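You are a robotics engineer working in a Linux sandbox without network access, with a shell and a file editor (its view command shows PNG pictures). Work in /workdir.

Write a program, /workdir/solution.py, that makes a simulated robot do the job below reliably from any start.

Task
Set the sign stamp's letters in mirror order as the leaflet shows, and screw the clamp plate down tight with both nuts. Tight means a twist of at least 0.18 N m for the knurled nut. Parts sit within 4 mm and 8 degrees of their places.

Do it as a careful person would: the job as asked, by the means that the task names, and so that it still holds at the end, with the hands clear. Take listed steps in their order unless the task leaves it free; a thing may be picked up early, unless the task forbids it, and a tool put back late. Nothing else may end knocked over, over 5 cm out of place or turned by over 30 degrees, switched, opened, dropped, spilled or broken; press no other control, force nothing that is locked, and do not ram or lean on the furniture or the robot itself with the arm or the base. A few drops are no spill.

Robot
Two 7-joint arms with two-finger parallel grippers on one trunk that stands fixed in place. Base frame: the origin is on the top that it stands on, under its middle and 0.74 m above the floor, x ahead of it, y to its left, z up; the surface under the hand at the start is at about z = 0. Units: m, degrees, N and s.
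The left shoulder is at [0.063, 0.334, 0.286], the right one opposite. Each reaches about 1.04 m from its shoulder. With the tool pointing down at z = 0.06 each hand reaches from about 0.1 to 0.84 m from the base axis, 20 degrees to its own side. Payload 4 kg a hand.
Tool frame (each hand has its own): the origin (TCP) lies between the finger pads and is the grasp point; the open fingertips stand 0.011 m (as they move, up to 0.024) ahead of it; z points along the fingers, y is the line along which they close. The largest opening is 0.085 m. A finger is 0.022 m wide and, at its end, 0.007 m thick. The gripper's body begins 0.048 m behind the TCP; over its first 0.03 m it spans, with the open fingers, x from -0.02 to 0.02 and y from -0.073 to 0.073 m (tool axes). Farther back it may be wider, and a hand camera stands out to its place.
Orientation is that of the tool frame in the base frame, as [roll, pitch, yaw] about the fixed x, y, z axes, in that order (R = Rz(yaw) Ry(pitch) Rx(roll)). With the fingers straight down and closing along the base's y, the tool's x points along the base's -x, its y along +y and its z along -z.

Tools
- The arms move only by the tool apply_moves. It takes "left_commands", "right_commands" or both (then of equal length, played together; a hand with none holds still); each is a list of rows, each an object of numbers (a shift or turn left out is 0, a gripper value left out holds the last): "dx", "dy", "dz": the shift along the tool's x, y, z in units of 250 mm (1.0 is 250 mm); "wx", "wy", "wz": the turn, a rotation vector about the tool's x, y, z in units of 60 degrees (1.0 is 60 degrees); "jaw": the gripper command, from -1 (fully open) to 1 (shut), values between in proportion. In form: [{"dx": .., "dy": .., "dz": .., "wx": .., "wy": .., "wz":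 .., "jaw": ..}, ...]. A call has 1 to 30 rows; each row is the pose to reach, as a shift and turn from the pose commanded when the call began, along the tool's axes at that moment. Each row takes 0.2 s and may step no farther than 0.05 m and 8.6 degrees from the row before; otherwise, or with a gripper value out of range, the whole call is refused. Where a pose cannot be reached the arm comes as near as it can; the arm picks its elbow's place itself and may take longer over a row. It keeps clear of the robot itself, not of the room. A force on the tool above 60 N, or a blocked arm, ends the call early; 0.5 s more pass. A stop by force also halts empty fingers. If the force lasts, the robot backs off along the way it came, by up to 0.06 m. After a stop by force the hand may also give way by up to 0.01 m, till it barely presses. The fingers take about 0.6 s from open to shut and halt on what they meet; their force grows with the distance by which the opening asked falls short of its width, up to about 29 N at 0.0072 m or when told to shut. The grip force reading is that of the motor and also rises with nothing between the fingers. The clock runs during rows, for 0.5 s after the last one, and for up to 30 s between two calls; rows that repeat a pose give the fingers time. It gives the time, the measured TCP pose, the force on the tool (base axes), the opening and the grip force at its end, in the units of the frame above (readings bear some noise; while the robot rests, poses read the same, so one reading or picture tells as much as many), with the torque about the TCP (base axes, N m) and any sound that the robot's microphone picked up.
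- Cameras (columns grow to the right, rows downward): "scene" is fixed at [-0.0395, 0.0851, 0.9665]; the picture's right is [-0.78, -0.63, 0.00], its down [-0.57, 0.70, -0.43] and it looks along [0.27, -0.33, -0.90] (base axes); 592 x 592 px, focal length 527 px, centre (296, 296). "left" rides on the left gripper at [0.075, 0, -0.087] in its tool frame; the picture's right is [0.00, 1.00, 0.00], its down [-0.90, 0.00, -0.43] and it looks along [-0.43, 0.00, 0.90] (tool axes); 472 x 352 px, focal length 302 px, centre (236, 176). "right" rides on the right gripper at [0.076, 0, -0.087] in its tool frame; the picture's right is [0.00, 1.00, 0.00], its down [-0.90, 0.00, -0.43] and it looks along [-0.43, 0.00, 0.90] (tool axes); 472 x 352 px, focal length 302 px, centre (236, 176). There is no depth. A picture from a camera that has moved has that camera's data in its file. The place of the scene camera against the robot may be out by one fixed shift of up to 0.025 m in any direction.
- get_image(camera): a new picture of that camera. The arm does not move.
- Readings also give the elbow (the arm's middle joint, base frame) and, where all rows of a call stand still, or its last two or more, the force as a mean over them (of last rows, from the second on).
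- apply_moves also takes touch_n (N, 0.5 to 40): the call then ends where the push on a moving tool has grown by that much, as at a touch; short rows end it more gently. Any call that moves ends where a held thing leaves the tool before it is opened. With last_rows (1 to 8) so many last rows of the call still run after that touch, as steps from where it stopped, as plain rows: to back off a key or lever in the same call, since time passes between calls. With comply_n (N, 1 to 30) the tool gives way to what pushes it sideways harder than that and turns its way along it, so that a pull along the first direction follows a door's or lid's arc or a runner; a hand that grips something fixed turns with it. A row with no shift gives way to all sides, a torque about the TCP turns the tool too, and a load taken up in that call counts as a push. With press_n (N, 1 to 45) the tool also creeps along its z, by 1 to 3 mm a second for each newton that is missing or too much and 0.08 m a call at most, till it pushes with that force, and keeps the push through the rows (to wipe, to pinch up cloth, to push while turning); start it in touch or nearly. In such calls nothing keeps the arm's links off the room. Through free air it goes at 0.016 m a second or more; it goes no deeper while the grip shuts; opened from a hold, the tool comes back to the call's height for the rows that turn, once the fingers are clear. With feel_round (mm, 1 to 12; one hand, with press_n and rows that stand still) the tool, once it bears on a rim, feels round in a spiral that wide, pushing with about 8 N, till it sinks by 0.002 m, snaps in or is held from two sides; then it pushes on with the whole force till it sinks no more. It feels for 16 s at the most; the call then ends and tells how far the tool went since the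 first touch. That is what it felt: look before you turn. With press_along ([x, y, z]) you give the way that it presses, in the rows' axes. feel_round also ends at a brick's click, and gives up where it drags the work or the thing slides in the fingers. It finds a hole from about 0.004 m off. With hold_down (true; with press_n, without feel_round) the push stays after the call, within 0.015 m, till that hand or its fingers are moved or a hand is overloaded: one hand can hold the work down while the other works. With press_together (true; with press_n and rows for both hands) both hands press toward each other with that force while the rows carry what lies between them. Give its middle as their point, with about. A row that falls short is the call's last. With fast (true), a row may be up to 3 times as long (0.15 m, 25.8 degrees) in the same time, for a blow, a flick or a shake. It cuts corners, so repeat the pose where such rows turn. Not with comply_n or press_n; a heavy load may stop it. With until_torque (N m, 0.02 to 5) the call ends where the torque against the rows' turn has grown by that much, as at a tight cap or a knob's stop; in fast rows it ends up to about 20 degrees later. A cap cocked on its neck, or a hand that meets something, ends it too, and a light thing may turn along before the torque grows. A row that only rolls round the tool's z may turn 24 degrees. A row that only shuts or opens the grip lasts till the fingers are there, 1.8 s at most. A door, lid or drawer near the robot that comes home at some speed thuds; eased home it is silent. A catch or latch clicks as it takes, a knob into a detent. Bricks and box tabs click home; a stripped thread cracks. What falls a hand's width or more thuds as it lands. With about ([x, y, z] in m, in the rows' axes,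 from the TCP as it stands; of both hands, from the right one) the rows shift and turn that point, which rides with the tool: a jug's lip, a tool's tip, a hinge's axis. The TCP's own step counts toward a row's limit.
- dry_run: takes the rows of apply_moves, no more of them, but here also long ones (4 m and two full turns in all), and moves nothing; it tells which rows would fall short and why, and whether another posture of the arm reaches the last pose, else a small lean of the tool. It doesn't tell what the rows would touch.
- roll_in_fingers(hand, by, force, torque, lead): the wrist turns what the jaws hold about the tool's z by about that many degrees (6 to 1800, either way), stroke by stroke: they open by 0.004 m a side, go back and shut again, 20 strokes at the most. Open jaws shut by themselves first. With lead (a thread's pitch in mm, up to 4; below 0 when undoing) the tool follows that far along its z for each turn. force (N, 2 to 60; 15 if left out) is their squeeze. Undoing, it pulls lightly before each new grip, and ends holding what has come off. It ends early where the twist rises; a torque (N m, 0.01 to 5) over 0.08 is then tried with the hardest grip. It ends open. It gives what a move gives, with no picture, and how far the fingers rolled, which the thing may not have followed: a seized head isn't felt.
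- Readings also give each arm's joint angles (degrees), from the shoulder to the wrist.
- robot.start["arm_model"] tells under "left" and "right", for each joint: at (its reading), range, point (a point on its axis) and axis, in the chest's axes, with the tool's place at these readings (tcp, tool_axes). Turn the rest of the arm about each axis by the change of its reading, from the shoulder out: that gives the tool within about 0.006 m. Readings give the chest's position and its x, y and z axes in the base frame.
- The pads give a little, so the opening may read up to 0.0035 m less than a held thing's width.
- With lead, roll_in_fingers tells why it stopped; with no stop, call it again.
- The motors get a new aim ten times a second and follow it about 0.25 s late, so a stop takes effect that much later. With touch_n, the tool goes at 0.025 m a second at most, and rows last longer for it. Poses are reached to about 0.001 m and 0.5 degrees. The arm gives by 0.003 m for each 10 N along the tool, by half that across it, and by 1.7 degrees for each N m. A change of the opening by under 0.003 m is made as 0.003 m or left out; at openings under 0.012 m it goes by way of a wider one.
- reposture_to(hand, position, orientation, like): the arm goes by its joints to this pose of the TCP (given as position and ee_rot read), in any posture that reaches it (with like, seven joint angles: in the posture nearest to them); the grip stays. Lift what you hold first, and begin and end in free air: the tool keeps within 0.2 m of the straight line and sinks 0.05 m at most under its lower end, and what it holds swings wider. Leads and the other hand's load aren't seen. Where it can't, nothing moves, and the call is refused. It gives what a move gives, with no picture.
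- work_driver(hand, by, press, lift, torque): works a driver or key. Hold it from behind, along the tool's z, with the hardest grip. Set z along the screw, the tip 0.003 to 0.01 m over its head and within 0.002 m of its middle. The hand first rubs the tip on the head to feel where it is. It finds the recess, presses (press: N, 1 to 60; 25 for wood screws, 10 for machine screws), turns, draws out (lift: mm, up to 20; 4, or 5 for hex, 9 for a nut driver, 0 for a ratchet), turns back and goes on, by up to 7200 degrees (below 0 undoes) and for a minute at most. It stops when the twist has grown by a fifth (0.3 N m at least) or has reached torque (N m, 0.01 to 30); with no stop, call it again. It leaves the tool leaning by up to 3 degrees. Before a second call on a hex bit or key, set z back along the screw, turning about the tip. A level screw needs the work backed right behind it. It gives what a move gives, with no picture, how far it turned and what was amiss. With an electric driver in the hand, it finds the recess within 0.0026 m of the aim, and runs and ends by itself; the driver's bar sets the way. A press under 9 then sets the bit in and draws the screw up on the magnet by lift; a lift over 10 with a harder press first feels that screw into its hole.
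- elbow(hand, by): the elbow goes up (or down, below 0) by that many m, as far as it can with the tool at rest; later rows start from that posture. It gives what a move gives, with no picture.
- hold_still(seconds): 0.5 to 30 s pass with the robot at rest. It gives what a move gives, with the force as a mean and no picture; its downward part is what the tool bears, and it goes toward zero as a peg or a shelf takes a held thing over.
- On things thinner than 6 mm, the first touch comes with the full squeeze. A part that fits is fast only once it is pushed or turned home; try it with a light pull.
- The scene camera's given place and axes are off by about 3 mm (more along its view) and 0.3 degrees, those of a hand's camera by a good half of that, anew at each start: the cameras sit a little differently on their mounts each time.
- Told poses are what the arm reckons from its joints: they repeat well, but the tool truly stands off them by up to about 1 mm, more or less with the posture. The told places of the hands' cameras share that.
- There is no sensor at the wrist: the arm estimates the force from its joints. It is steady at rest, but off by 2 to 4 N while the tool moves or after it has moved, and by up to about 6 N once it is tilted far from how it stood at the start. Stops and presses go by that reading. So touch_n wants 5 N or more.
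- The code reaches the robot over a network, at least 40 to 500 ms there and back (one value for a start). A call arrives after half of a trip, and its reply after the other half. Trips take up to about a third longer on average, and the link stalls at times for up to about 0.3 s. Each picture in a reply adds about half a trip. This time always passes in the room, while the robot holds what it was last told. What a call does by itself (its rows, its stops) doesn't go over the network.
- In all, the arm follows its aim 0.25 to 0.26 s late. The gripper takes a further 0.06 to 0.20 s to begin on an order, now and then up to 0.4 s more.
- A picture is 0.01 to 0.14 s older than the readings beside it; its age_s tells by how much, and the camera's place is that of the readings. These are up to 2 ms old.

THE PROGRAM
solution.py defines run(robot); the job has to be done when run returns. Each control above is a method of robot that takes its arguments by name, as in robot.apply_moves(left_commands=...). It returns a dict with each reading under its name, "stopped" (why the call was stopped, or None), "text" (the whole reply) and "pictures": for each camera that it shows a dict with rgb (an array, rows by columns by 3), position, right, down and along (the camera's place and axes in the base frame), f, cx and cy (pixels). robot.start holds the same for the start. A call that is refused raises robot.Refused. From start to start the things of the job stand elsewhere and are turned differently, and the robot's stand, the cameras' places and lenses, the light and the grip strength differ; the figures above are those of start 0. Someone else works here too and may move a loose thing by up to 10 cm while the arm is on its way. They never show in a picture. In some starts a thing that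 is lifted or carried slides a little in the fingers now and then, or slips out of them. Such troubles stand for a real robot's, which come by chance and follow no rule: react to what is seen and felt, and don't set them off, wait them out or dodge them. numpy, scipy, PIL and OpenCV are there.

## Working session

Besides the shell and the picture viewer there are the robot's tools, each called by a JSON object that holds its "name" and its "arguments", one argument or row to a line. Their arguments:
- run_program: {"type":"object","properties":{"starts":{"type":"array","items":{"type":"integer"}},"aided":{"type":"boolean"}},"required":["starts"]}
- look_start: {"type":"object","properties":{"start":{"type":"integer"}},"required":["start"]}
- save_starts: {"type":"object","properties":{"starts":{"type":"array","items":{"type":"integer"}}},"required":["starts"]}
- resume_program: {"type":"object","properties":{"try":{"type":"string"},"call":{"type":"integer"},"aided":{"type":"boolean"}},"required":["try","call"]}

Start 0 reads:
t: 0.0
left_position: [0.5412, -0.0406, 0.2987]
left_ee_rot: [180.0, 0.0, -180.0]
left_force: [0.0, 0.0, 0.0]
left_moment: [0.0, 0.0, 0.0]
left_gripper_width: 0.0853
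left_finger_force: 0.0
left_joint angles: [38.7, 44.3, 3.4, 41.8, -2.4, 94.0, 143.7]
left_elbow: [0.2931, 0.1512, 0.587]
right_position: [0.4094, -0.4751, 0.341]
right_ee_rot: [180.0, 0.0, 180.0]
right_force: [0.0, 0.0, 0.0]
right_moment: [0.0, 0.0, 0.0]
right_gripper_width: 0.0853
right_finger_force: 0.0
right_joint angles: [18.3, 11.4, 51.0, 91.3, -9.0, 81.6, -146.6]
right_elbow: [0.1461, -0.31, 0.6971]
chest position: [-0.0001, -0.0001, 0.2858]
chest axes: [[1.0, 0.0, 0.0], [0.0, 1.0, 0.0], [0.0, 0.0, 1.0]]
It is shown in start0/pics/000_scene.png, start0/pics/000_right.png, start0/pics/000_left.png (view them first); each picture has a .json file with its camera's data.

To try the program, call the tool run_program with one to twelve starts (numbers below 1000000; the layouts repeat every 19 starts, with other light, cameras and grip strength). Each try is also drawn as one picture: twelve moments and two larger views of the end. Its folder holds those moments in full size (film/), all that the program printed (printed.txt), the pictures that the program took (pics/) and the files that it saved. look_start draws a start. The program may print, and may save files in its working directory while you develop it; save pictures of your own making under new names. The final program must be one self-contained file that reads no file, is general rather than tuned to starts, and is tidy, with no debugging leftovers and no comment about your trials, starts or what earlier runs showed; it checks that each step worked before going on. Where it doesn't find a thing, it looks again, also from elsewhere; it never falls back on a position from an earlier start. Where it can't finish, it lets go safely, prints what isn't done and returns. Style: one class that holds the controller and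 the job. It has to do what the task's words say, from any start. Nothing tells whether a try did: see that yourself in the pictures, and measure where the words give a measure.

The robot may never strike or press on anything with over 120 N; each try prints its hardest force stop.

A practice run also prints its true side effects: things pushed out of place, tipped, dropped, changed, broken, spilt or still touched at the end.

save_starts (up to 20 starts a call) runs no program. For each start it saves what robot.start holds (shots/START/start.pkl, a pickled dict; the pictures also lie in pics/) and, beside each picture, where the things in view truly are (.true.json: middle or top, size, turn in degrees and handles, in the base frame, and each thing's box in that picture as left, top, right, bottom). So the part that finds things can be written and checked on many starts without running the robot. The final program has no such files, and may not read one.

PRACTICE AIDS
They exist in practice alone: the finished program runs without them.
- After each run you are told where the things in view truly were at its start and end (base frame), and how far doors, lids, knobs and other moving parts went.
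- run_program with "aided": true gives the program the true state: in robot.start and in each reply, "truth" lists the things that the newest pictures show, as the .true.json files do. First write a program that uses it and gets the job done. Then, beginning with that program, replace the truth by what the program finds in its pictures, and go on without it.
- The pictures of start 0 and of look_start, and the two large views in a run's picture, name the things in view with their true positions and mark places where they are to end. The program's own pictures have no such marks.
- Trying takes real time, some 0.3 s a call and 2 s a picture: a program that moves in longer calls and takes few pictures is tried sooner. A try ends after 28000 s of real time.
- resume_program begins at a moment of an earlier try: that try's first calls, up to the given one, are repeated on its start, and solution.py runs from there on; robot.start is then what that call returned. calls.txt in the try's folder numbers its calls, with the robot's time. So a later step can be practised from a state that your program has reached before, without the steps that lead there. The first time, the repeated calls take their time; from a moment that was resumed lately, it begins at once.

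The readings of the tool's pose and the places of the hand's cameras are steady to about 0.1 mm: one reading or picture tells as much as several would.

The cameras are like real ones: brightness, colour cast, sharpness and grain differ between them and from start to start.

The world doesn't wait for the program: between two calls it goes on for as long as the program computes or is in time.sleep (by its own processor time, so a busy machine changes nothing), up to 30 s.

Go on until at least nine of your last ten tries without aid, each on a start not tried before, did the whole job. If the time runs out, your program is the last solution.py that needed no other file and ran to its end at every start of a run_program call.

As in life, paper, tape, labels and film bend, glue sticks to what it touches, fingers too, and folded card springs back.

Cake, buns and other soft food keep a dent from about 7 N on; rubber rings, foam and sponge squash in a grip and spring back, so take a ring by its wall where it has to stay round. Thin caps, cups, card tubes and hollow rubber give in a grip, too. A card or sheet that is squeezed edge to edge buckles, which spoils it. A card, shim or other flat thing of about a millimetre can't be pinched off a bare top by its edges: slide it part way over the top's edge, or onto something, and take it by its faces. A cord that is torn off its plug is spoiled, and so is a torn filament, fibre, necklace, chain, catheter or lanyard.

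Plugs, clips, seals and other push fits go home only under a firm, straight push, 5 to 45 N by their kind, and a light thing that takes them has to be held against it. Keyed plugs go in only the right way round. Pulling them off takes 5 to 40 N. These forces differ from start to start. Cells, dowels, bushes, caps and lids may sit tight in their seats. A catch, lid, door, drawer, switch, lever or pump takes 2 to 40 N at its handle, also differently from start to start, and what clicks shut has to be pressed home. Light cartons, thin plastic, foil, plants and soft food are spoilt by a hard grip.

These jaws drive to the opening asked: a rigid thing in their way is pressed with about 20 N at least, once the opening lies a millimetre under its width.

```bash
cd /workdir; ls -laR . | head -50; cat start0/pics/*.json; nproc; free -g; python3 -c "import cv2, numpy, scipy; print(cv2.__version__, numpy.__version__, scipy.__version__)"
```

```text
.:
total 16
drwxr-xr-x  4 agent agent 4096 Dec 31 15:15 .
drwxr-xr-x 22 root  root  4096 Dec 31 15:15 ..
drwxr-xr-x  2 agent agent 4096 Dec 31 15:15 pics
drwxr-xr-x  3 agent agent 4096 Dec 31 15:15 start0

./pics:
total 8
drwxr-xr-x 2 agent agent 4096 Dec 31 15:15 .
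drwxr-xr-x 4 agent agent 4096 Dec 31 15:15 ..

./start0:
total 12
drwxr-xr-x 3 agent agent 4096 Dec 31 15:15 .
drwxr-xr-x 4 agent agent 4096 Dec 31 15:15 ..
drwxr-xr-x 2 agent agent 4096 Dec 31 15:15 pics

./start0/pics:
total 956
drwxr-xr-x 2 agent agent   4096 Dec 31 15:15 .
drwxr-xr-x 3 agent agent   4096 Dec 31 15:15 ..
-rw-r--r-- 1 agent agent    197 Jan  1  1970 000_left.json
-rw-r--r-- 1 agent agent 196511 Jan  1  1970 000_left.png
-rw-r--r-- 1 agent agent    197 Jan  1  1970 000_right.json
-rw-r--r-- 1 agent agent 230719 Jan  1  1970 000_right.png
-rw-r--r-- 1 agent agent    200 Jan  1  1970 000_scene.json
-rw-r--r-- 1 agent agent 525148 Jan  1  1970 000_scene.png
{"position": [0.4656, -0.0403, 0.3857], "right": [0.0005, 1.0, -0.0027], "down": [0.9024, 0.0007, 0.4309], "along": [0.4309, -0.0026, -0.9024], "f": 301.7, "cx": 236.0, "cy": 176.0, "age_s": 0.037}{"position": [0.3335, -0.4752, 0.4278], "right": [0.0003, 1.0, -0.0017], "down": [0.9018, 0.0004, 0.4322], "along": [0.4322, -0.0017, -0.9018], "f": 301.7, "cx": 236.0, "cy": 176.0, "age_s": 0.045}{"position": [-0.0395, 0.0851, 0.9665], "right": [-0.7755, -0.6314, 0.0], "down": [-0.5704, 0.7006, -0.4286], "along": [0.2706, -0.3324, -0.9035], "f": 527.1, "cx": 296.0, "cy": 296.0, "age_s": 0.046}2
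               total        used        free      shared  buff/cache   available
Mem:               3           0           3           0           0           3
Swap:              0           0           0
4.12.0 2.3.5 1.16.1
```

View /workdir/start0/pics/000_scene.png

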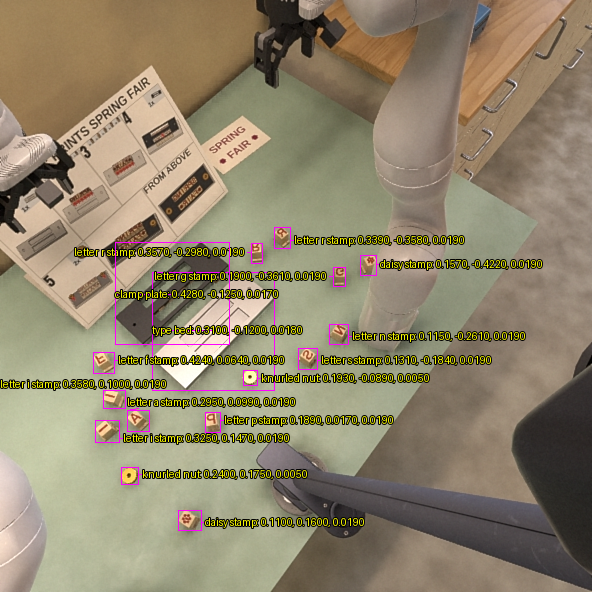

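View /workdir/start0/pics/000_right.png

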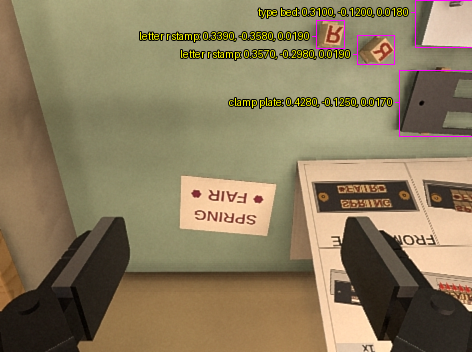

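View /workdir/start0/pics/000_left.png

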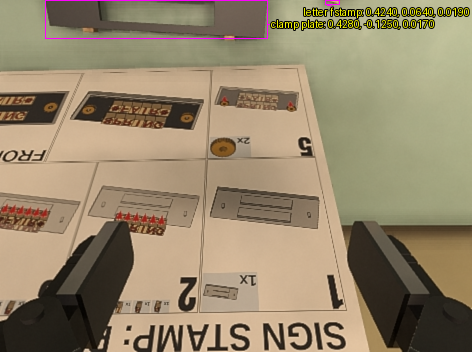

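{"name": "save_starts", "arguments": {
  "starts": [0,1,2,3,4,5,6,7,8,9,10,11,12,13,14,15,16,17,18]
}}

```text
shots/0: start.pkl, pics/000_scene.true.json, pics/000_right.true.json, pics/000_left.true.json
shots/1: start.pkl, pics/000_scene.true.json, pics/000_right.true.json, pics/000_left.true.json
shots/2: start.pkl, pics/000_scene.true.json, pics/000_right.true.json, pics/000_left.true.json
shots/3: start.pkl, pics/000_scene.true.json, pics/000_right.true.json, pics/000_left.true.json
shots/4: start.pkl, pics/000_scene.true.json, pics/000_right.true.json, pics/000_left.true.json
shots/5: start.pkl, pics/000_scene.true.json, pics/000_right.true.json, pics/000_left.true.json
shots/6: start.pkl, pics/000_scene.true.json, pics/000_right.true.json, pics/000_left.true.json
shots/7: start.pkl, pics/000_scene.true.json, pics/000_right.true.json, pics/000_left.true.json
shots/8: start.pkl, pics/000_scene.true.json, pics/000_right.true.json, pics/000_left.true.json
shots/9: start.pkl, pics/000_scene.true.json, pics/000_right.true.json, pics/000_left.true.json
shots/10: start.pkl, pics/000_scene.true.json, pics/000_right.true.json, pics/000_left.true.json
shots/11: start.pkl, pics/000_scene.true.json, pics/000_right.true.json, pics/000_left.true.json
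shots/12: start.pkl, pics/000_scene.true.json, pics/000_right.true.json, pics/000_left.true.json
shots/13: start.pkl, pics/000_scene.true.json, pics/000_right.true.json, pics/000_left.true.json
shots/14: start.pkl, pics/000_scene.true.json, pics/000_right.true.json, pics/000_left.true.json
shots/15: start.pkl, pics/000_scene.true.json, pics/000_right.true.json, pics/000_left.true.json
shots/16: start.pkl, pics/000_scene.true.json, pics/000_right.true.json, pics/000_left.true.json
shots/17: start.pkl, pics/000_scene.true.json, pics/000_right.true.json, pics/000_left.true.json
shots/18: start.pkl, pics/000_scene.true.json, pics/000_right.true.json, pics/000_left.true.json
```

{"name": "look_start", "arguments": {
  "start": 1
}}

```text
t: 0.0
left_position: [0.4455, 0.3971, 0.3502]
left_ee_rot: [-180.0, 0.1, -179.9]
left_force: [0.0, 0.0, 0.0]
left_moment: [0.0, 0.0, 0.0]
left_gripper_width: 0.0852
left_finger_force: 0.1
left_joint angles: [30.2, 13.5, 52.1, 87.7, -10.7, 83.9, -157.8]
left_elbow: [0.1529, 0.285, 0.694]
right_position: [0.4574, -0.0439, 0.2486]
right_ee_rot: [179.9, 0.0, 180.0]
right_force: [0.0, 0.0, 0.0]
right_moment: [0.0, 0.0, 0.0]
right_gripper_width: 0.0852
right_finger_force: 0.1
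right_joint angles: [24.4, 28.5, -17.8, 81.3, 8.7, 71.5, 137.1]
right_elbow: [0.244, -0.2531, 0.6571]
chest position: [-0.0, 0.0, 0.2859]
chest axes: [[1.0, 0.0, 0.0], [0.0, 1.0, 0.0], [0.0, 0.0, 1.0]]
pictures: runs/002_start1/pics/000_scene.png, runs/002_start1/pics/000_right.png, runs/002_start1/pics/000_left.png
```

```bash
cd /workdir; ls shots/0 shots/0/pics; cat shots/0/pics/000_scene.true.json; echo; python3 -c "
import pickle
s=pickle.load(open('shots/0/start.pkl','rb'))
for k,v in s.items():
    if k=='pictures':
        for c,p in v.items(): print(c,{a:(b if a!='rgb' else b.shape) for a,b in p.items()})
    else: print(k,repr(v))
"
```

```text
shots/0:
pics
start.pkl

shots/0/pics:
000_left.json
000_left.png
000_left.true.json
000_right.json
000_right.png
000_right.true.json
000_scene.json
000_scene.png
000_scene.true.json
{"time_s": 0.0, "things": [{"name": "type bed", "centre": [0.31, -0.12, 0.018], "size": [0.244, 0.09, 0.037], "yaw": -92.0, "tilt": 0, "foot_top_z": [0.0, 0.037], "box": [152, 272, 274, 390]}, {"name": "letter s stamp", "centre": [0.131, -0.184, 0.019], "size": [0.02, 0.03, 0.037], "yaw": -87.0, "tilt": 0, "foot_top_z": [0.0, 0.037], "box": [298, 348, 317, 369]}, {"name": "letter p stamp", "centre": [0.189, 0.017, 0.019], "size": [0.02, 0.03, 0.037], "yaw": -130.0, "tilt": 0, "foot_top_z": [0.0, 0.037], "box": [205, 412, 220, 432]}, {"name": "letter r stamp", "centre": [0.357, -0.298, 0.019], "size": [0.02, 0.03, 0.037], "yaw": 45.0, "tilt": 0, "foot_top_z": [0.0, 0.037], "box": [251, 243, 262, 263]}, {"name": "letter i stamp", "centre": [0.325, 0.147, 0.019], "size": [0.02, 0.03, 0.037], "yaw": -6.0, "tilt": 0, "foot_top_z": [0.0, 0.037], "box": [95, 420, 119, 442]}, {"name": "letter n stamp", "centre": [0.115, -0.261, 0.019], "size": [0.02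, 0.03, 0.037], "yaw": -82.0, "tilt": 0, "foot_top_z": [0.0, 0.037], "box": [329, 324, 348, 344]}, {"name": "letter g stamp", "centre": [0.19, -0.361, 0.019], "size": [0.02, 0.03, 0.037], "yaw": 41.0, "tilt": 0, "foot_top_z": [0.0, 0.037], "box": [333, 267, 345, 286]}, {"name": "daisy stamp", "centre": [0.11, 0.16, 0.019], "size": [0.02, 0.03, 0.037], "yaw": 100.0, "tilt": 0, "foot_top_z": [0.0, 0.037], "box": [178, 510, 201, 530]}, {"name": "letter f stamp", "centre": [0.424, 0.064, 0.019], "size": [0.02, 0.03, 0.037], "yaw": 73.0, "tilt": 0, "foot_top_z": [0.0, 0.037], "box": [93, 352, 114, 373]}, {"name": "letter a stamp", "centre": [0.295, 0.099, 0.019], "size": [0.02, 0.03, 0.037], "yaw": -92.0, "tilt": 0, "foot_top_z": [0.0, 0.037], "box": [127, 410, 149, 431]}, {"name": "letter i stamp", "centre": [0.358, 0.1, 0.019], "size": [0.02, 0.03, 0.037], "yaw": -65.0, "tilt": 0, "foot_top_z": [0.0, 0.037], "box": [103, 390, 125, 408]}, {"name": "letter r stamp", "centre": [0.339, -0.358, 0.019], "size": [0.02, 0.03, 0.037], "yaw": -96.0, "tilt": 0, "foot_top_z": [0.0, 0.037], "box": [274, 227, 290, 248]}, {"name": "daisy stamp", "centre": [0.157, -0.422, 0.019], "size": [0.02, 0.03, 0.037], "yaw": -29.0, "tilt": 0, "foot_top_z": [0.0, 0.037], "box": [360, 255, 376, 275]}, {"name": "clamp plate", "centre": [0.428, -0.125, 0.017], "size": [0.232, 0.082, 0.006], "yaw": -93.0, "tilt": 0, "foot_top_z": [0.014, 0.02], "box": [115, 242, 229, 344]}, {"name": "knurled nut", "centre": [0.24, 0.175, 0.005], "size": [0.026, 0.026, 0.01], "yaw": 59.0, "tilt": 0, "foot_top_z": [0.0, 0.01], "box": [121, 467, 138, 484]}, {"name": "knurled nut", "centre": [0.193, -0.089, 0.005], "size": [0.026, 0.026, 0.01], "yaw": 153.0, "tilt": 0, "foot_top_z": [0.0, 0.01], "box": [243, 370, 257, 385]}]}
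stopped None
text 't: 0.0\nleft_position: [0.5412, -0.0406, 0.2987]\nleft_ee_rot: [180.0, 0.0, -180.0]\nleft_force: [0.0, 0.0, 0.0]\nleft_moment: [0.0, 0.0, 0.0]\nleft_gripper_width: 0.0853\nleft_finger_force: 0.0\nleft_joint angles: [38.7, 44.3, 3.4, 41.8, -2.4, 94.0, 143.7]\nleft_elbow: [0.2931, 0.1512, 0.587]\nright_position: [0.4094, -0.4751, 0.341]\nright_ee_rot: [180.0, 0.0, 180.0]\nright_force: [0.0, 0.0, 0.0]\nright_moment: [0.0, 0.0, 0.0]\nright_gripper_width: 0.0853\nright_finger_force: 0.0\nright_joint angles: [18.3, 11.4, 51.0, 91.3, -9.0, 81.6, -146.6]\nright_elbow: [0.1461, -0.31, 0.6971]\nchest position: [-0.0001, -0.0001, 0.2858]\nchest axes: [[1.0, 0.0, 0.0], [0.0, 1.0, 0.0], [0.0, 0.0, 1.0]]'
t 0.0
left_position [0.5412, -0.0406, 0.2987]
left_ee_rot [180.0, 0.0, -180.0]
left_force [0.0, 0.0, 0.0]
left_moment [0.0, 0.0, 0.0]
left_gripper_width 0.0853
left_finger_force 0.0
left_joint angles [38.7, 44.3, 3.4, 41.8, -2.4, 94.0, 143.7]
left_elbow [0.2931, 0.1512, 0.587]
right_position [0.4094, -0.4751, 0.341]
right_ee_rot [180.0, 0.0, 180.0]
right_force [0.0, 0.0, 0.0]
right_moment [0.0, 0.0, 0.0]
right_gripper_width 0.0853
right_finger_force 0.0
right_joint angles [18.3, 11.4, 51.0, 91.3, -9.0, 81.6, -146.6]
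right_elbow [0.1461, -0.31, 0.6971]
chest position [-0.0001, -0.0001, 0.2858]
chest axes [[1.0, 0.0, 0.0], [0.0, 1.0, 0.0], [0.0, 0.0, 1.0]]
scene {'position': array([-0.0395,  0.0851,  0.9665]), 'right': array([-0.7755, -0.6314,  0.    ]), 'down': array([-0.5704,  0.7006, -0.4286]), 'along': array([ 0.2706, -0.3324, -0.9035]), 'f': 527.1, 'cx': 296.0, 'cy': 296.0, 'age_s': 0.046, 'rgb': (592, 592, 3)}
right {'position': array([ 0.3335, -0.4752,  0.4278]), 'right': array([ 3.0e-04,  1.0e+00, -1.7e-03]), 'down': array([9.018e-01, 4.000e-04, 4.322e-01]), 'along': array([ 0.4322, -0.0017, -0.9018]), 'f': 301.7, 'cx': 236.0, 'cy': 176.0, 'age_s': 0.045, 'rgb': (352, 472, 3)}
left {'position': array([ 0.4656, -0.0403,  0.3857]), 'right': array([ 5.0e-04,  1.0e+00, -2.7e-03]), 'down': array([9.024e-01, 7.000e-04, 4.309e-01]), 'along': array([ 0.4309, -0.0026, -0.9024]), 'f': 301.7, 'cx': 236.0, 'cy': 176.0, 'age_s': 0.037, 'rgb': (352, 472, 3)}
arm_model {'left': {'at': [38.66, 44.27, 3.45, 41.83, -2.43, 93.99, 143.68], 'range': [[-175.0, 175.0], [-126.0, 126.0], [-175.0, 175.0], [2.0, 145.0], [-175.0, 175.0], [-117.0, 117.0], [-175.0, 175.0]], 'point': [[0.06, 0.33, -0.1283], [0.0634, 0.3342, 0.0], [0.182, 0.2474, 0.1507], [0.2929, 0.1506, 0.3011], [0.4566, 0.0221, 0.3152], [0.5416, -0.0406, 0.3225], [0.5414, -0.0408, 0.155]], 'axis': [[0.0, 0.0, -1.0], [0.6247, 0.7809, 0.0], [0.5451, -0.4361, 0.7161], [0.59, 0.8063, 0.042], [0.8034, -0.5914, 0.0689], [0.5928, 0.8053, -0.0003], [-0.0006, 0.0001, -1.0]], 'slides': [False, False, False, False, False, False, False], 'tcp': [0.5413, -0.0407, 0.013], 'tool_axes': [[-1.0, 0.0007, 0.0006], [0.0007, 1.0, 0.0001], [-0.0006, 0.0001, -1.0]]}, 'right': {'at': [18.34, 11.42, 51.03, 91.26, -9.01, 81.59, -146.57], 'range': [[-175.0, 175.0],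 [-126.0, 126.0], [-175.0, 175.0], [2.0, 145.0], [-175.0, 175.0], [-117.0, 117.0], [-175.0, 175.0]], 'point': [[0.06, -0.33, -0.1283], [0.0617, -0.3351, 0.0], [0.1032, -0.328, 0.2063], [0.1461, -0.3096, 0.4115], [0.3215, -0.4179, 0.3801], [0.409, -0.4756, 0.3646], [0.4093, -0.4753, 0.1971]], 'axis': [[0.0, 0.0, 1.0], [-0.3146, 0.9492, 0.0], [-0.1879, -0.0623, -0.9802], [0.5256, 0.8367, -0.1539], [-0.8254, 0.5453, 0.1461], [0.5514, 0.8343, 0.0011], [-0.0008, -0.0008, 1.0]], 'slides': [False, False, False, False, False, False, False], 'tcp': [0.4094, -0.4752, 0.0551], 'tool_axes': [[-1.0, 0.0005, -0.0008], [0.0005, 1.0, 0.0008], [0.0008, 0.0008, -1.0]]}}
```

View /workdir/runs/002_start1/pics/000_scene.png

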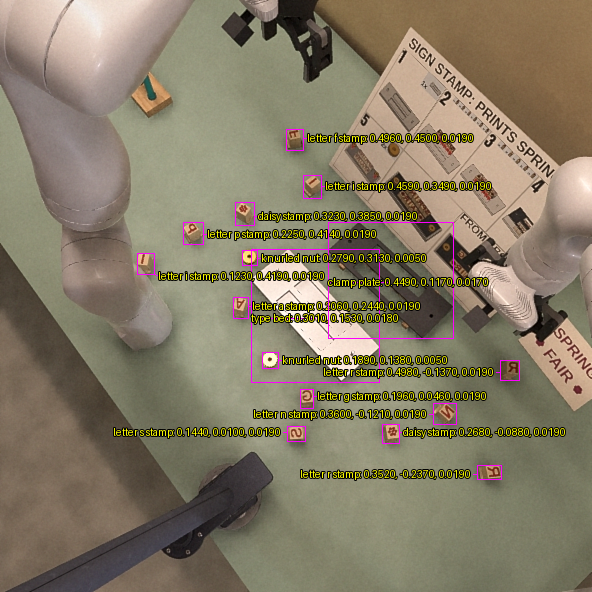

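View /workdir/runs/002_start1/pics/000_right.png

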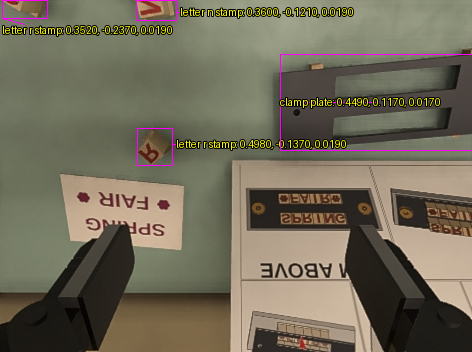

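```bash
cd /workdir; mkdir -p dev; cat > dev/mont.py <<'E'
import pickle,json,numpy as np,cv2
ims=[]
for i in range(19):
    s=pickle.load(open(f'shots/{i}/start.pkl','rb'))
    im=s['pictures']['scene']['rgb'].copy()
    cv2.putText(im,str(i),(10,30),0,1,(255,0,0),2)
    ims.append(im)
    T=json.load(open(f'shots/{i}/pics/000_scene.true.json'))['things']
    p=s['pictures']['scene']
    print(i,'cam',p['position'],p['along'],p['f'],im.shape,'hand f',s['pictures']['left']['f'],s['pictures']['right']['f'],'L',s['left_position'],'R',s['right_position'],'chest',s['chest position'],len(T))
    for t in T:
        if 'stamp' not in t['name']: print('    ',t['name'],t['centre'],t['size'],t['yaw'],t['foot_top_z'])
    st=np.array([t['centre'] for t in T if 'stamp' in t['name']]); print('    stamps',len(st),st.min(0),st.max(0), set(tuple(t['size']) for t in T if 'stamp' in t['name']), ''.join(t['name'][7] if 'letter' in t['name'] else '*' for t in T if 'stamp' in t['name']))
ims+= [np.zeros_like(ims[0])]*5
for k in range(4):
    a=ims[6*k:6*k+6]
    cv2.imwrite(f'dev/m{k}.png',np.vstack([np.hstack(a[:3]),np.hstack(a[3:])])[...,::-1])
E
python3 dev/mont.py
```

```text
0 cam [-0.0395  0.0851  0.9665] [ 0.2706 -0.3324 -0.9035] 527.1 (592, 592, 3) hand f 301.7 301.7 L [0.5412, -0.0406, 0.2987] R [0.4094, -0.4751, 0.341] chest [-0.0001, -0.0001, 0.2858] 16
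     type bed [0.31, -0.12, 0.018] [0.244, 0.09, 0.037] -92.0 [0.0, 0.037]
     clamp plate [0.428, -0.125, 0.017] [0.232, 0.082, 0.006] -93.0 [0.014, 0.02]
     knurled nut [0.24, 0.175, 0.005] [0.026, 0.026, 0.01] 59.0 [0.0, 0.01]
     knurled nut [0.193, -0.089, 0.005] [0.026, 0.026, 0.01] 153.0 [0.0, 0.01]
    stamps 12 [ 0.11  -0.422  0.019] [0.424 0.16  0.019] {(0.02, 0.03, 0.037)} spring*fair*
1 cam [ 0.0817 -0.0701  1.0538] [ 0.1972  0.2413 -0.9502] 605.4 (592, 592, 3) hand f 301.7 301.7 L [0.4455, 0.3971, 0.3502] R [0.4574, -0.0439, 0.2486] chest [-0.0, 0.0, 0.2859] 16
     type bed [0.301, 0.153, 0.018] [0.244, 0.09, 0.037] -88.0 [0.0, 0.037]
     clamp plate [0.449, 0.117, 0.017] [0.232, 0.082, 0.006] -85.0 [0.014, 0.02]
     knurled nut [0.279, 0.313, 0.005] [0.026, 0.026, 0.01] -111.0 [0.0, 0.01]
     knurled nut [0.189, 0.138, 0.005] [0.026, 0.026, 0.01] -32.0 [0.0, 0.01]
    stamps 12 [ 0.123 -0.237  0.019] [0.498 0.45  0.019] {(0.02, 0.03, 0.037)} spring*fair*
2 cam [ 0.0826 -0.2342  1.0076] [ 0.1844  0.2287 -0.9559] 585.6 (592, 592, 3) hand f 301.7 301.7 L [0.4395, 0.1352, 0.3273] R [0.454, -0.2995, 0.2868] chest [0.0001, 0.0001, 0.2859] 16
     type bed [0.298, 0.048, 0.018] [0.244, 0.09, 0.037] -89.0 [0.0, 0.037]
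     clamp plate [0.418, 0.028, 0.017] [0.232, 0.082, 0.006] -92.0 [0.014, 0.02]
     knurled nut [0.3, 0.451, 0.005] [0.026, 0.026, 0.01] 6.0 [0.0, 0.01]
     knurled nut [0.2, -0.31, 0.005] [0.026, 0.026, 0.01] -98.0 [0.0, 0.01]
    stamps 12 [ 0.107 -0.243  0.019] [0.485 0.34  0.019] {(0.02, 0.03, 0.037)} spring*fair*
3 cam [-0.0115  0.0355  1.0238] [ 0.2306 -0.0078 -0.973 ] 677.5 (592, 592, 3) hand f 301.7 301.7 L [0.5408, 0.0532, 0.3433] R [0.416, -0.3496, 0.2657] chest [0.0, -0.0001, 0.2858] 16
     type bed [0.246, 0.003, 0.018] [0.244, 0.09, 0.037] -92.0 [0.0, 0.037]
     clamp plate [0.394, -0.043, 0.017] [0.232, 0.082, 0.006] -88.0 [0.014, 0.02]
     knurled nut [0.387, 0.39, 0.005] [0.026, 0.026, 0.01] -153.0 [0.0, 0.01]
     knurled nut [0.245, -0.328, 0.005] [0.026, 0.026, 0.01] -11.0 [0.0, 0.01]
    stamps 12 [ 0.011 -0.301  0.019] [0.408 0.318 0.019] {(0.02, 0.03, 0.037)} spring*fair*
4 cam [-0.0468 -0.87    0.382 ] [ 0.4251  0.8451 -0.3242] 577.6 (592, 592, 3) hand f 301.7 301.7 L [0.3724, -0.0489, 0.2433] R [0.4364, -0.4674, 0.2419] chest [-0.0, -0.0001, 0.2858] 16
     type bed [0.266, -0.021, 0.018] [0.244, 0.09, 0.037] -85.0 [0.0, 0.037]
     clamp plate [0.415, -0.032, 0.017] [0.232, 0.082, 0.006] -76.0 [0.014, 0.02]
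     knurled nut [0.415, 0.146, 0.005] [0.026, 0.026, 0.01] 49.0 [0.0, 0.01]
     knurled nut [0.308, -0.417, 0.005] [0.026, 0.026, 0.01] -20.0 [0.0, 0.01]
     plate rest [0.415, -0.032, 0.007] [0.168, 0.09, 0.014] -76.0 [0.0, 0.014]
     leaflet [0.605, -0.031, 0.133] [0.42, 0.193, 0.265] -89.0 [0.0, 0.265]
     printed fair sign [0.596, -0.34, 0.001] [0.15, 0.1, 0.002] -96.0 [0.0, 0.002]
    stamps 9 [ 0.17  -0.412  0.019] [0.479 0.243 0.019] {(0.02, 0.03, 0.037)} springar*
5 cam [0.0281 0.2195 0.9827] [ 0.2469 -0.0242 -0.9688] 553.7 (592, 592, 3) hand f 301.7 301.7 L [0.4471, 0.598, 0.2986] R [0.3749, 0.0304, 0.2491] chest [-0.0002, 0.0, 0.2857] 16
     type bed [0.31, 0.154, 0.018] [0.244, 0.09, 0.037] -135.0 [0.0, 0.037]
     clamp plate [0.422, 0.102, 0.017] [0.232, 0.082, 0.006] -131.0 [0.014, 0.02]
     knurled nut [0.506, 0.279, 0.005] [0.026, 0.026, 0.01] 47.0 [0.0, 0.01]
     knurled nut [0.123, 0.218, 0.005] [0.026, 0.026, 0.01] 44.0 [0.0, 0.01]
    stamps 12 [ 0.026 -0.086  0.019] [0.561 0.524 0.019] {(0.02, 0.03, 0.037)} spring*fair*
6 cam [-0.1246  0.0051  1.3727] [ 3.107e-01 -2.000e-04 -9.505e-01] 813.3 (592, 592, 3) hand f 301.7 301.7 L [0.451, 0.093, 0.2822] R [0.4385, -0.3208, 0.3143] chest [0.0, -0.0001, 0.2856] 16
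     type bed [0.289, 0.011, 0.018] [0.244, 0.09, 0.037] -91.0 [0.0, 0.037]
     clamp plate [0.421, 0.01, 0.017] [0.232, 0.082, 0.006] -90.0 [0.014, 0.02]
     knurled nut [0.089, 0.152, 0.005] [0.026, 0.026, 0.01] -170.0 [0.0, 0.01]
     knurled nut [0.312, -0.297, 0.005] [0.026, 0.026, 0.01] -176.0 [0.0, 0.01]
    stamps 12 [ 0.178 -0.244  0.019] [0.496 0.405 0.019] {(0.02, 0.03, 0.037)} spring*fair*
7 cam [-0.1952  1.2841  1.0588] [ 0.2929 -0.7602 -0.5799] 813.3 (592, 592, 3) hand f 301.7 301.7 L [0.4591, 0.0285, 0.2494] R [0.4592, -0.4527, 0.3462] chest [-0.0, 0.0001, 0.2858] 16
     type bed [0.29, -0.072, 0.018] [0.244, 0.09, 0.037] 103.0 [0.0, 0.037]
     clamp plate [0.441, 0.063, 0.017] [0.232, 0.082, 0.006] -90.0 [0.014, 0.02]
     knurled nut [0.274, 0.126, 0.005] [0.026, 0.026, 0.01] -47.0 [0.0, 0.01]
     leaflet [0.619, 0.034, 0.133] [0.42, 0.193, 0.265] -90.0 [0.0, 0.265]
     plate rest [0.441, 0.063, 0.007] [0.168, 0.09, 0.014] -90.0 [0.0, 0.014]
    stamps 11 [ 0.159 -0.254  0.019] [0.471 0.339 0.019] {(0.02, 0.03, 0.037)} spring*fai*
8 cam [-0.5436  1.0195  1.3331] [ 0.4292 -0.5654 -0.7043] 813.3 (592, 592, 3) hand f 301.7 301.7 L [0.4464, 0.1113, 0.3171] R [0.4826, -0.2501, 0.315] chest [-0.0, 0.0, 0.2858] 16
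     type bed [0.22, 0.061, 0.018] [0.244, 0.09, 0.037] 102.0 [0.0, 0.037]
     clamp plate [0.371, 0.11, 0.017] [0.232, 0.082, 0.006] -90.0 [0.014, 0.02]
     knurled nut [0.403, -0.031, 0.005] [0.026, 0.026, 0.01] 40.0 [0.0, 0.01]
     knurled nut [0.302, -0.18, 0.005] [0.026, 0.026, 0.01] 175.0 [0.0, 0.01]
     leaflet [0.563, 0.14, 0.133] [0.42, 0.193, 0.265] -92.0 [0.0, 0.265]
    stamps 11 [ 0.065 -0.247  0.019] [0.338 0.418 0.019] {(0.02, 0.03, 0.037)} sring*fair*
9 cam [0.0237 0.3801 1.0165] [ 0.3012 -0.3185 -0.8988] 532.3 (592, 592, 3) hand f 301.7 301.7 L [0.4336, 0.3278, 0.2836] R [0.3685, -0.0764, 0.3383] chest [0.0001, 0.0001, 0.2857] 16
     type bed [0.173, 0.143, 0.018] [0.244, 0.09, 0.037] -157.0 [0.0, 0.037]
     clamp plate [0.389, 0.062, 0.017] [0.232, 0.082, 0.006] -89.0 [0.014, 0.02]
     knurled nut [0.354, 0.241, 0.005] [0.026, 0.026, 0.01] -33.0 [0.0, 0.01]
     knurled nut [0.31, -0.095, 0.005] [0.026, 0.026, 0.01] 70.0 [0.0, 0.01]
    stamps 12 [ 0.052 -0.285  0.019] [0.44  0.471 0.019] {(0.02, 0.03, 0.037)} spring*fair*
10 cam [ 0.0084 -0.0479  1.0526] [ 0.2856  0.0297 -0.9579] 626.0 (592, 592, 3) hand f 301.7 301.7 L [0.5433, -0.0004, 0.327] R [0.4739, -0.5787, 0.2577] chest [-0.0, -0.0001, 0.2858] 16
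     type bed [0.28, -0.113, 0.018] [0.244, 0.09, 0.037] -88.0 [0.0, 0.037]
     clamp plate [0.401, -0.069, 0.017] [0.232, 0.082, 0.006] -97.0 [0.014, 0.02]
     knurled nut [0.175, 0.174, 0.005] [0.026, 0.026, 0.01] -127.0 [0.0, 0.01]
     knurled nut [0.162, -0.155, 0.005] [0.026, 0.026, 0.01] -57.0 [0.0, 0.01]
    stamps 12 [ 0.174 -0.407  0.019] [0.417 0.245 0.019] {(0.02, 0.03, 0.037)} spring*fair*
11 cam [-0.0163 -0.1093  0.9657] [ 0.362   0.1083 -0.9259] 537.6 (592, 592, 3) hand f 301.7 301.7 L [0.4197, 0.1885, 0.26] R [0.422, -0.1813, 0.3155] chest [-0.0, -0.0, 0.2859] 16
     type bed [0.314, 0.126, 0.018] [0.244, 0.09, 0.037] 90.0 [0.0, 0.037]
     clamp plate [0.435, 0.063, 0.017] [0.232, 0.082, 0.006] -87.0 [0.014, 0.02]
     knurled nut [0.225, 0.067, 0.005] [0.026, 0.026, 0.01] 178.0 [0.0, 0.01]
     knurled nut [0.1, -0.072, 0.005] [0.026, 0.026, 0.01] -79.0 [0.0, 0.01]
    stamps 12 [ 0.156 -0.332  0.019] [0.504 0.425 0.019] {(0.02, 0.03, 0.037)} spring*fair*
12 cam [ 0.0753 -0.0029  1.0668] [ 0.1499  0.2289 -0.9618] 472.3 (592, 592, 3) hand f 301.7 301.7 L [0.4569, 0.6115, 0.2945] R [0.3756, -0.0198, 0.3457] chest [-0.0002, -0.0, 0.2858] 16
     type bed [0.289, 0.197, 0.018] [0.244, 0.09, 0.037] -86.0 [0.0, 0.037]
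     clamp plate [0.421, 0.125, 0.017] [0.232, 0.082, 0.006] -84.0 [0.014, 0.02]
     knurled nut [0.463, 0.359, 0.005] [0.026, 0.026, 0.01] 130.0 [0.0, 0.01]
     knurled nut [0.193, 0.109, 0.005] [0.026, 0.026, 0.01] -111.0 [0.0, 0.01]
    stamps 12 [ 0.086 -0.195  0.019] [0.465 0.533 0.019] {(0.02, 0.03, 0.037)} spring*fair*
13 cam [-0.1743 -0.0693  1.3259] [ 0.3452  0.0687 -0.936 ] 790.4 (592, 592, 3) hand f 301.7 301.7 L [0.4475, 0.107, 0.2724] R [0.4675, -0.277, 0.2982] chest [0.0002, 0.0001, 0.2857] 16
     type bed [0.292, 0.037, 0.018] [0.244, 0.09, 0.037] -83.0 [0.0, 0.037]
     clamp plate [0.445, 0.055, 0.017] [0.232, 0.082, 0.006] -82.0 [0.014, 0.02]
     knurled nut [0.149, 0.056, 0.005] [0.026, 0.026, 0.01] 18.0 [0.0, 0.01]
     knurled nut [0.332, -0.177, 0.005] [0.026, 0.026, 0.01] 83.0 [0.0, 0.01]
    stamps 12 [ 0.085 -0.384  0.019] [0.432 0.434 0.019] {(0.02, 0.03, 0.037)} spring*fair*
14 cam [ 0.0683 -0.064   1.0583] [ 0.0948  0.0033 -0.9955] 560.4 (592, 592, 3) hand f 301.7 301.7 L [0.4438, 0.1179, 0.2962] R [0.4175, -0.3491, 0.3293] chest [0.0, 0.0, 0.2859] 16
     type bed [0.285, 0.061, 0.018] [0.244, 0.09, 0.037] -95.0 [0.0, 0.037]
     clamp plate [0.407, 0.071, 0.017] [0.232, 0.082, 0.006] -90.0 [0.014, 0.02]
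     knurled nut [0.289, 0.256, 0.005] [0.026, 0.026, 0.01] -85.0 [0.0, 0.01]
     knurled nut [0.349, -0.181, 0.005] [0.026, 0.026, 0.01] 171.0 [0.0, 0.01]
    stamps 12 [ 0.096 -0.319  0.019] [0.438 0.388 0.019] {(0.02, 0.03, 0.037)} spring*fair*
15 cam [ 0.0155 -0.1562  1.1783] [ 0.2089  0.0969 -0.9731] 671.4 (592, 592, 3) hand f 301.7 301.7 L [0.5432, 0.0014, 0.3439] R [0.456, -0.599, 0.2569] chest [0.0001, -0.0, 0.2859] 16
     type bed [0.306, -0.027, 0.018] [0.244, 0.09, 0.037] -90.0 [0.0, 0.037]
     clamp plate [0.432, 0.002, 0.017] [0.232, 0.082, 0.006] -90.0 [0.014, 0.02]
     knurled nut [0.414, 0.159, 0.005] [0.026, 0.026, 0.01] 139.0 [0.0, 0.01]
     knurled nut [0.186, -0.232, 0.005] [0.026, 0.026, 0.01] 3.0 [0.0, 0.01]
    stamps 12 [ 0.098 -0.406  0.019] [0.436 0.433 0.019] {(0.02, 0.03, 0.037)} spring*fair*
16 cam [-0.0133 -0.1382  1.0231] [ 0.2888  0.0271 -0.957 ] 619.1 (592, 592, 3) hand f 301.7 301.7 L [0.5427, -0.018, 0.2827] R [0.3205, -0.4868, 0.3465] chest [0.0001, -0.0, 0.2858] 16
     type bed [0.252, -0.065, 0.018] [0.244, 0.09, 0.037] -89.0 [0.0, 0.037]
     clamp plate [0.363, -0.121, 0.017] [0.232, 0.082, 0.006] -87.0 [0.014, 0.02]
     knurled nut [0.206, 0.123, 0.005] [0.026, 0.026, 0.01] 50.0 [0.0, 0.01]
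     knurled nut [0.025, -0.139, 0.005] [0.026, 0.026, 0.01] -50.0 [0.0, 0.01]
    stamps 12 [-0.016 -0.415  0.019] [0.445 0.255 0.019] {(0.02, 0.03, 0.037)} spring*fair*
17 cam [-0.0439 -0.0491  1.0369] [ 0.3463 -0.0463 -0.937 ] 635.7 (592, 592, 3) hand f 301.7 301.7 L [0.376, -0.014, 0.2629] R [0.4892, -0.5675, 0.2595] chest [-0.0001, -0.0001, 0.2859] 16
     type bed [0.29, 0.017, 0.018] [0.244, 0.09, 0.037] -93.0 [0.0, 0.037]
     clamp plate [0.415, 0.002, 0.017] [0.232, 0.082, 0.006] -92.0 [0.014, 0.02]
     knurled nut [0.448, 0.266, 0.005] [0.026, 0.026, 0.01] -143.0 [0.0, 0.01]
     knurled nut [0.205, -0.492, 0.005] [0.026, 0.026, 0.01] 73.0 [0.0, 0.01]
    stamps 12 [ 0.107 -0.372  0.019] [0.491 0.288 0.019] {(0.02, 0.03, 0.037)} spring*fair*
18 cam [ 0.0246 -0.003   1.0084] [ 0.2213  0.0117 -0.9751] 612.2 (592, 592, 3) hand f 301.7 301.7 L [0.4387, 0.138, 0.3312] R [0.473, -0.2686, 0.2808] chest [0.0001, -0.0, 0.2857] 16
     type bed [0.174, 0.016, 0.018] [0.244, 0.09, 0.037] 104.0 [0.0, 0.037]
     clamp plate [0.42, 0.048, 0.017] [0.232, 0.082, 0.006] -90.0 [0.014, 0.02]
     knurled nut [0.332, 0.227, 0.005] [0.026, 0.026, 0.01] -13.0 [0.0, 0.01]
     knurled nut [0.524, -0.152, 0.005] [0.026, 0.026, 0.01] -5.0 [0.0, 0.01]
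    stamps 12 [ 0.144 -0.251  0.019] [0.501 0.396 0.019] {(0.02, 0.03, 0.037)} spring*fair*
```

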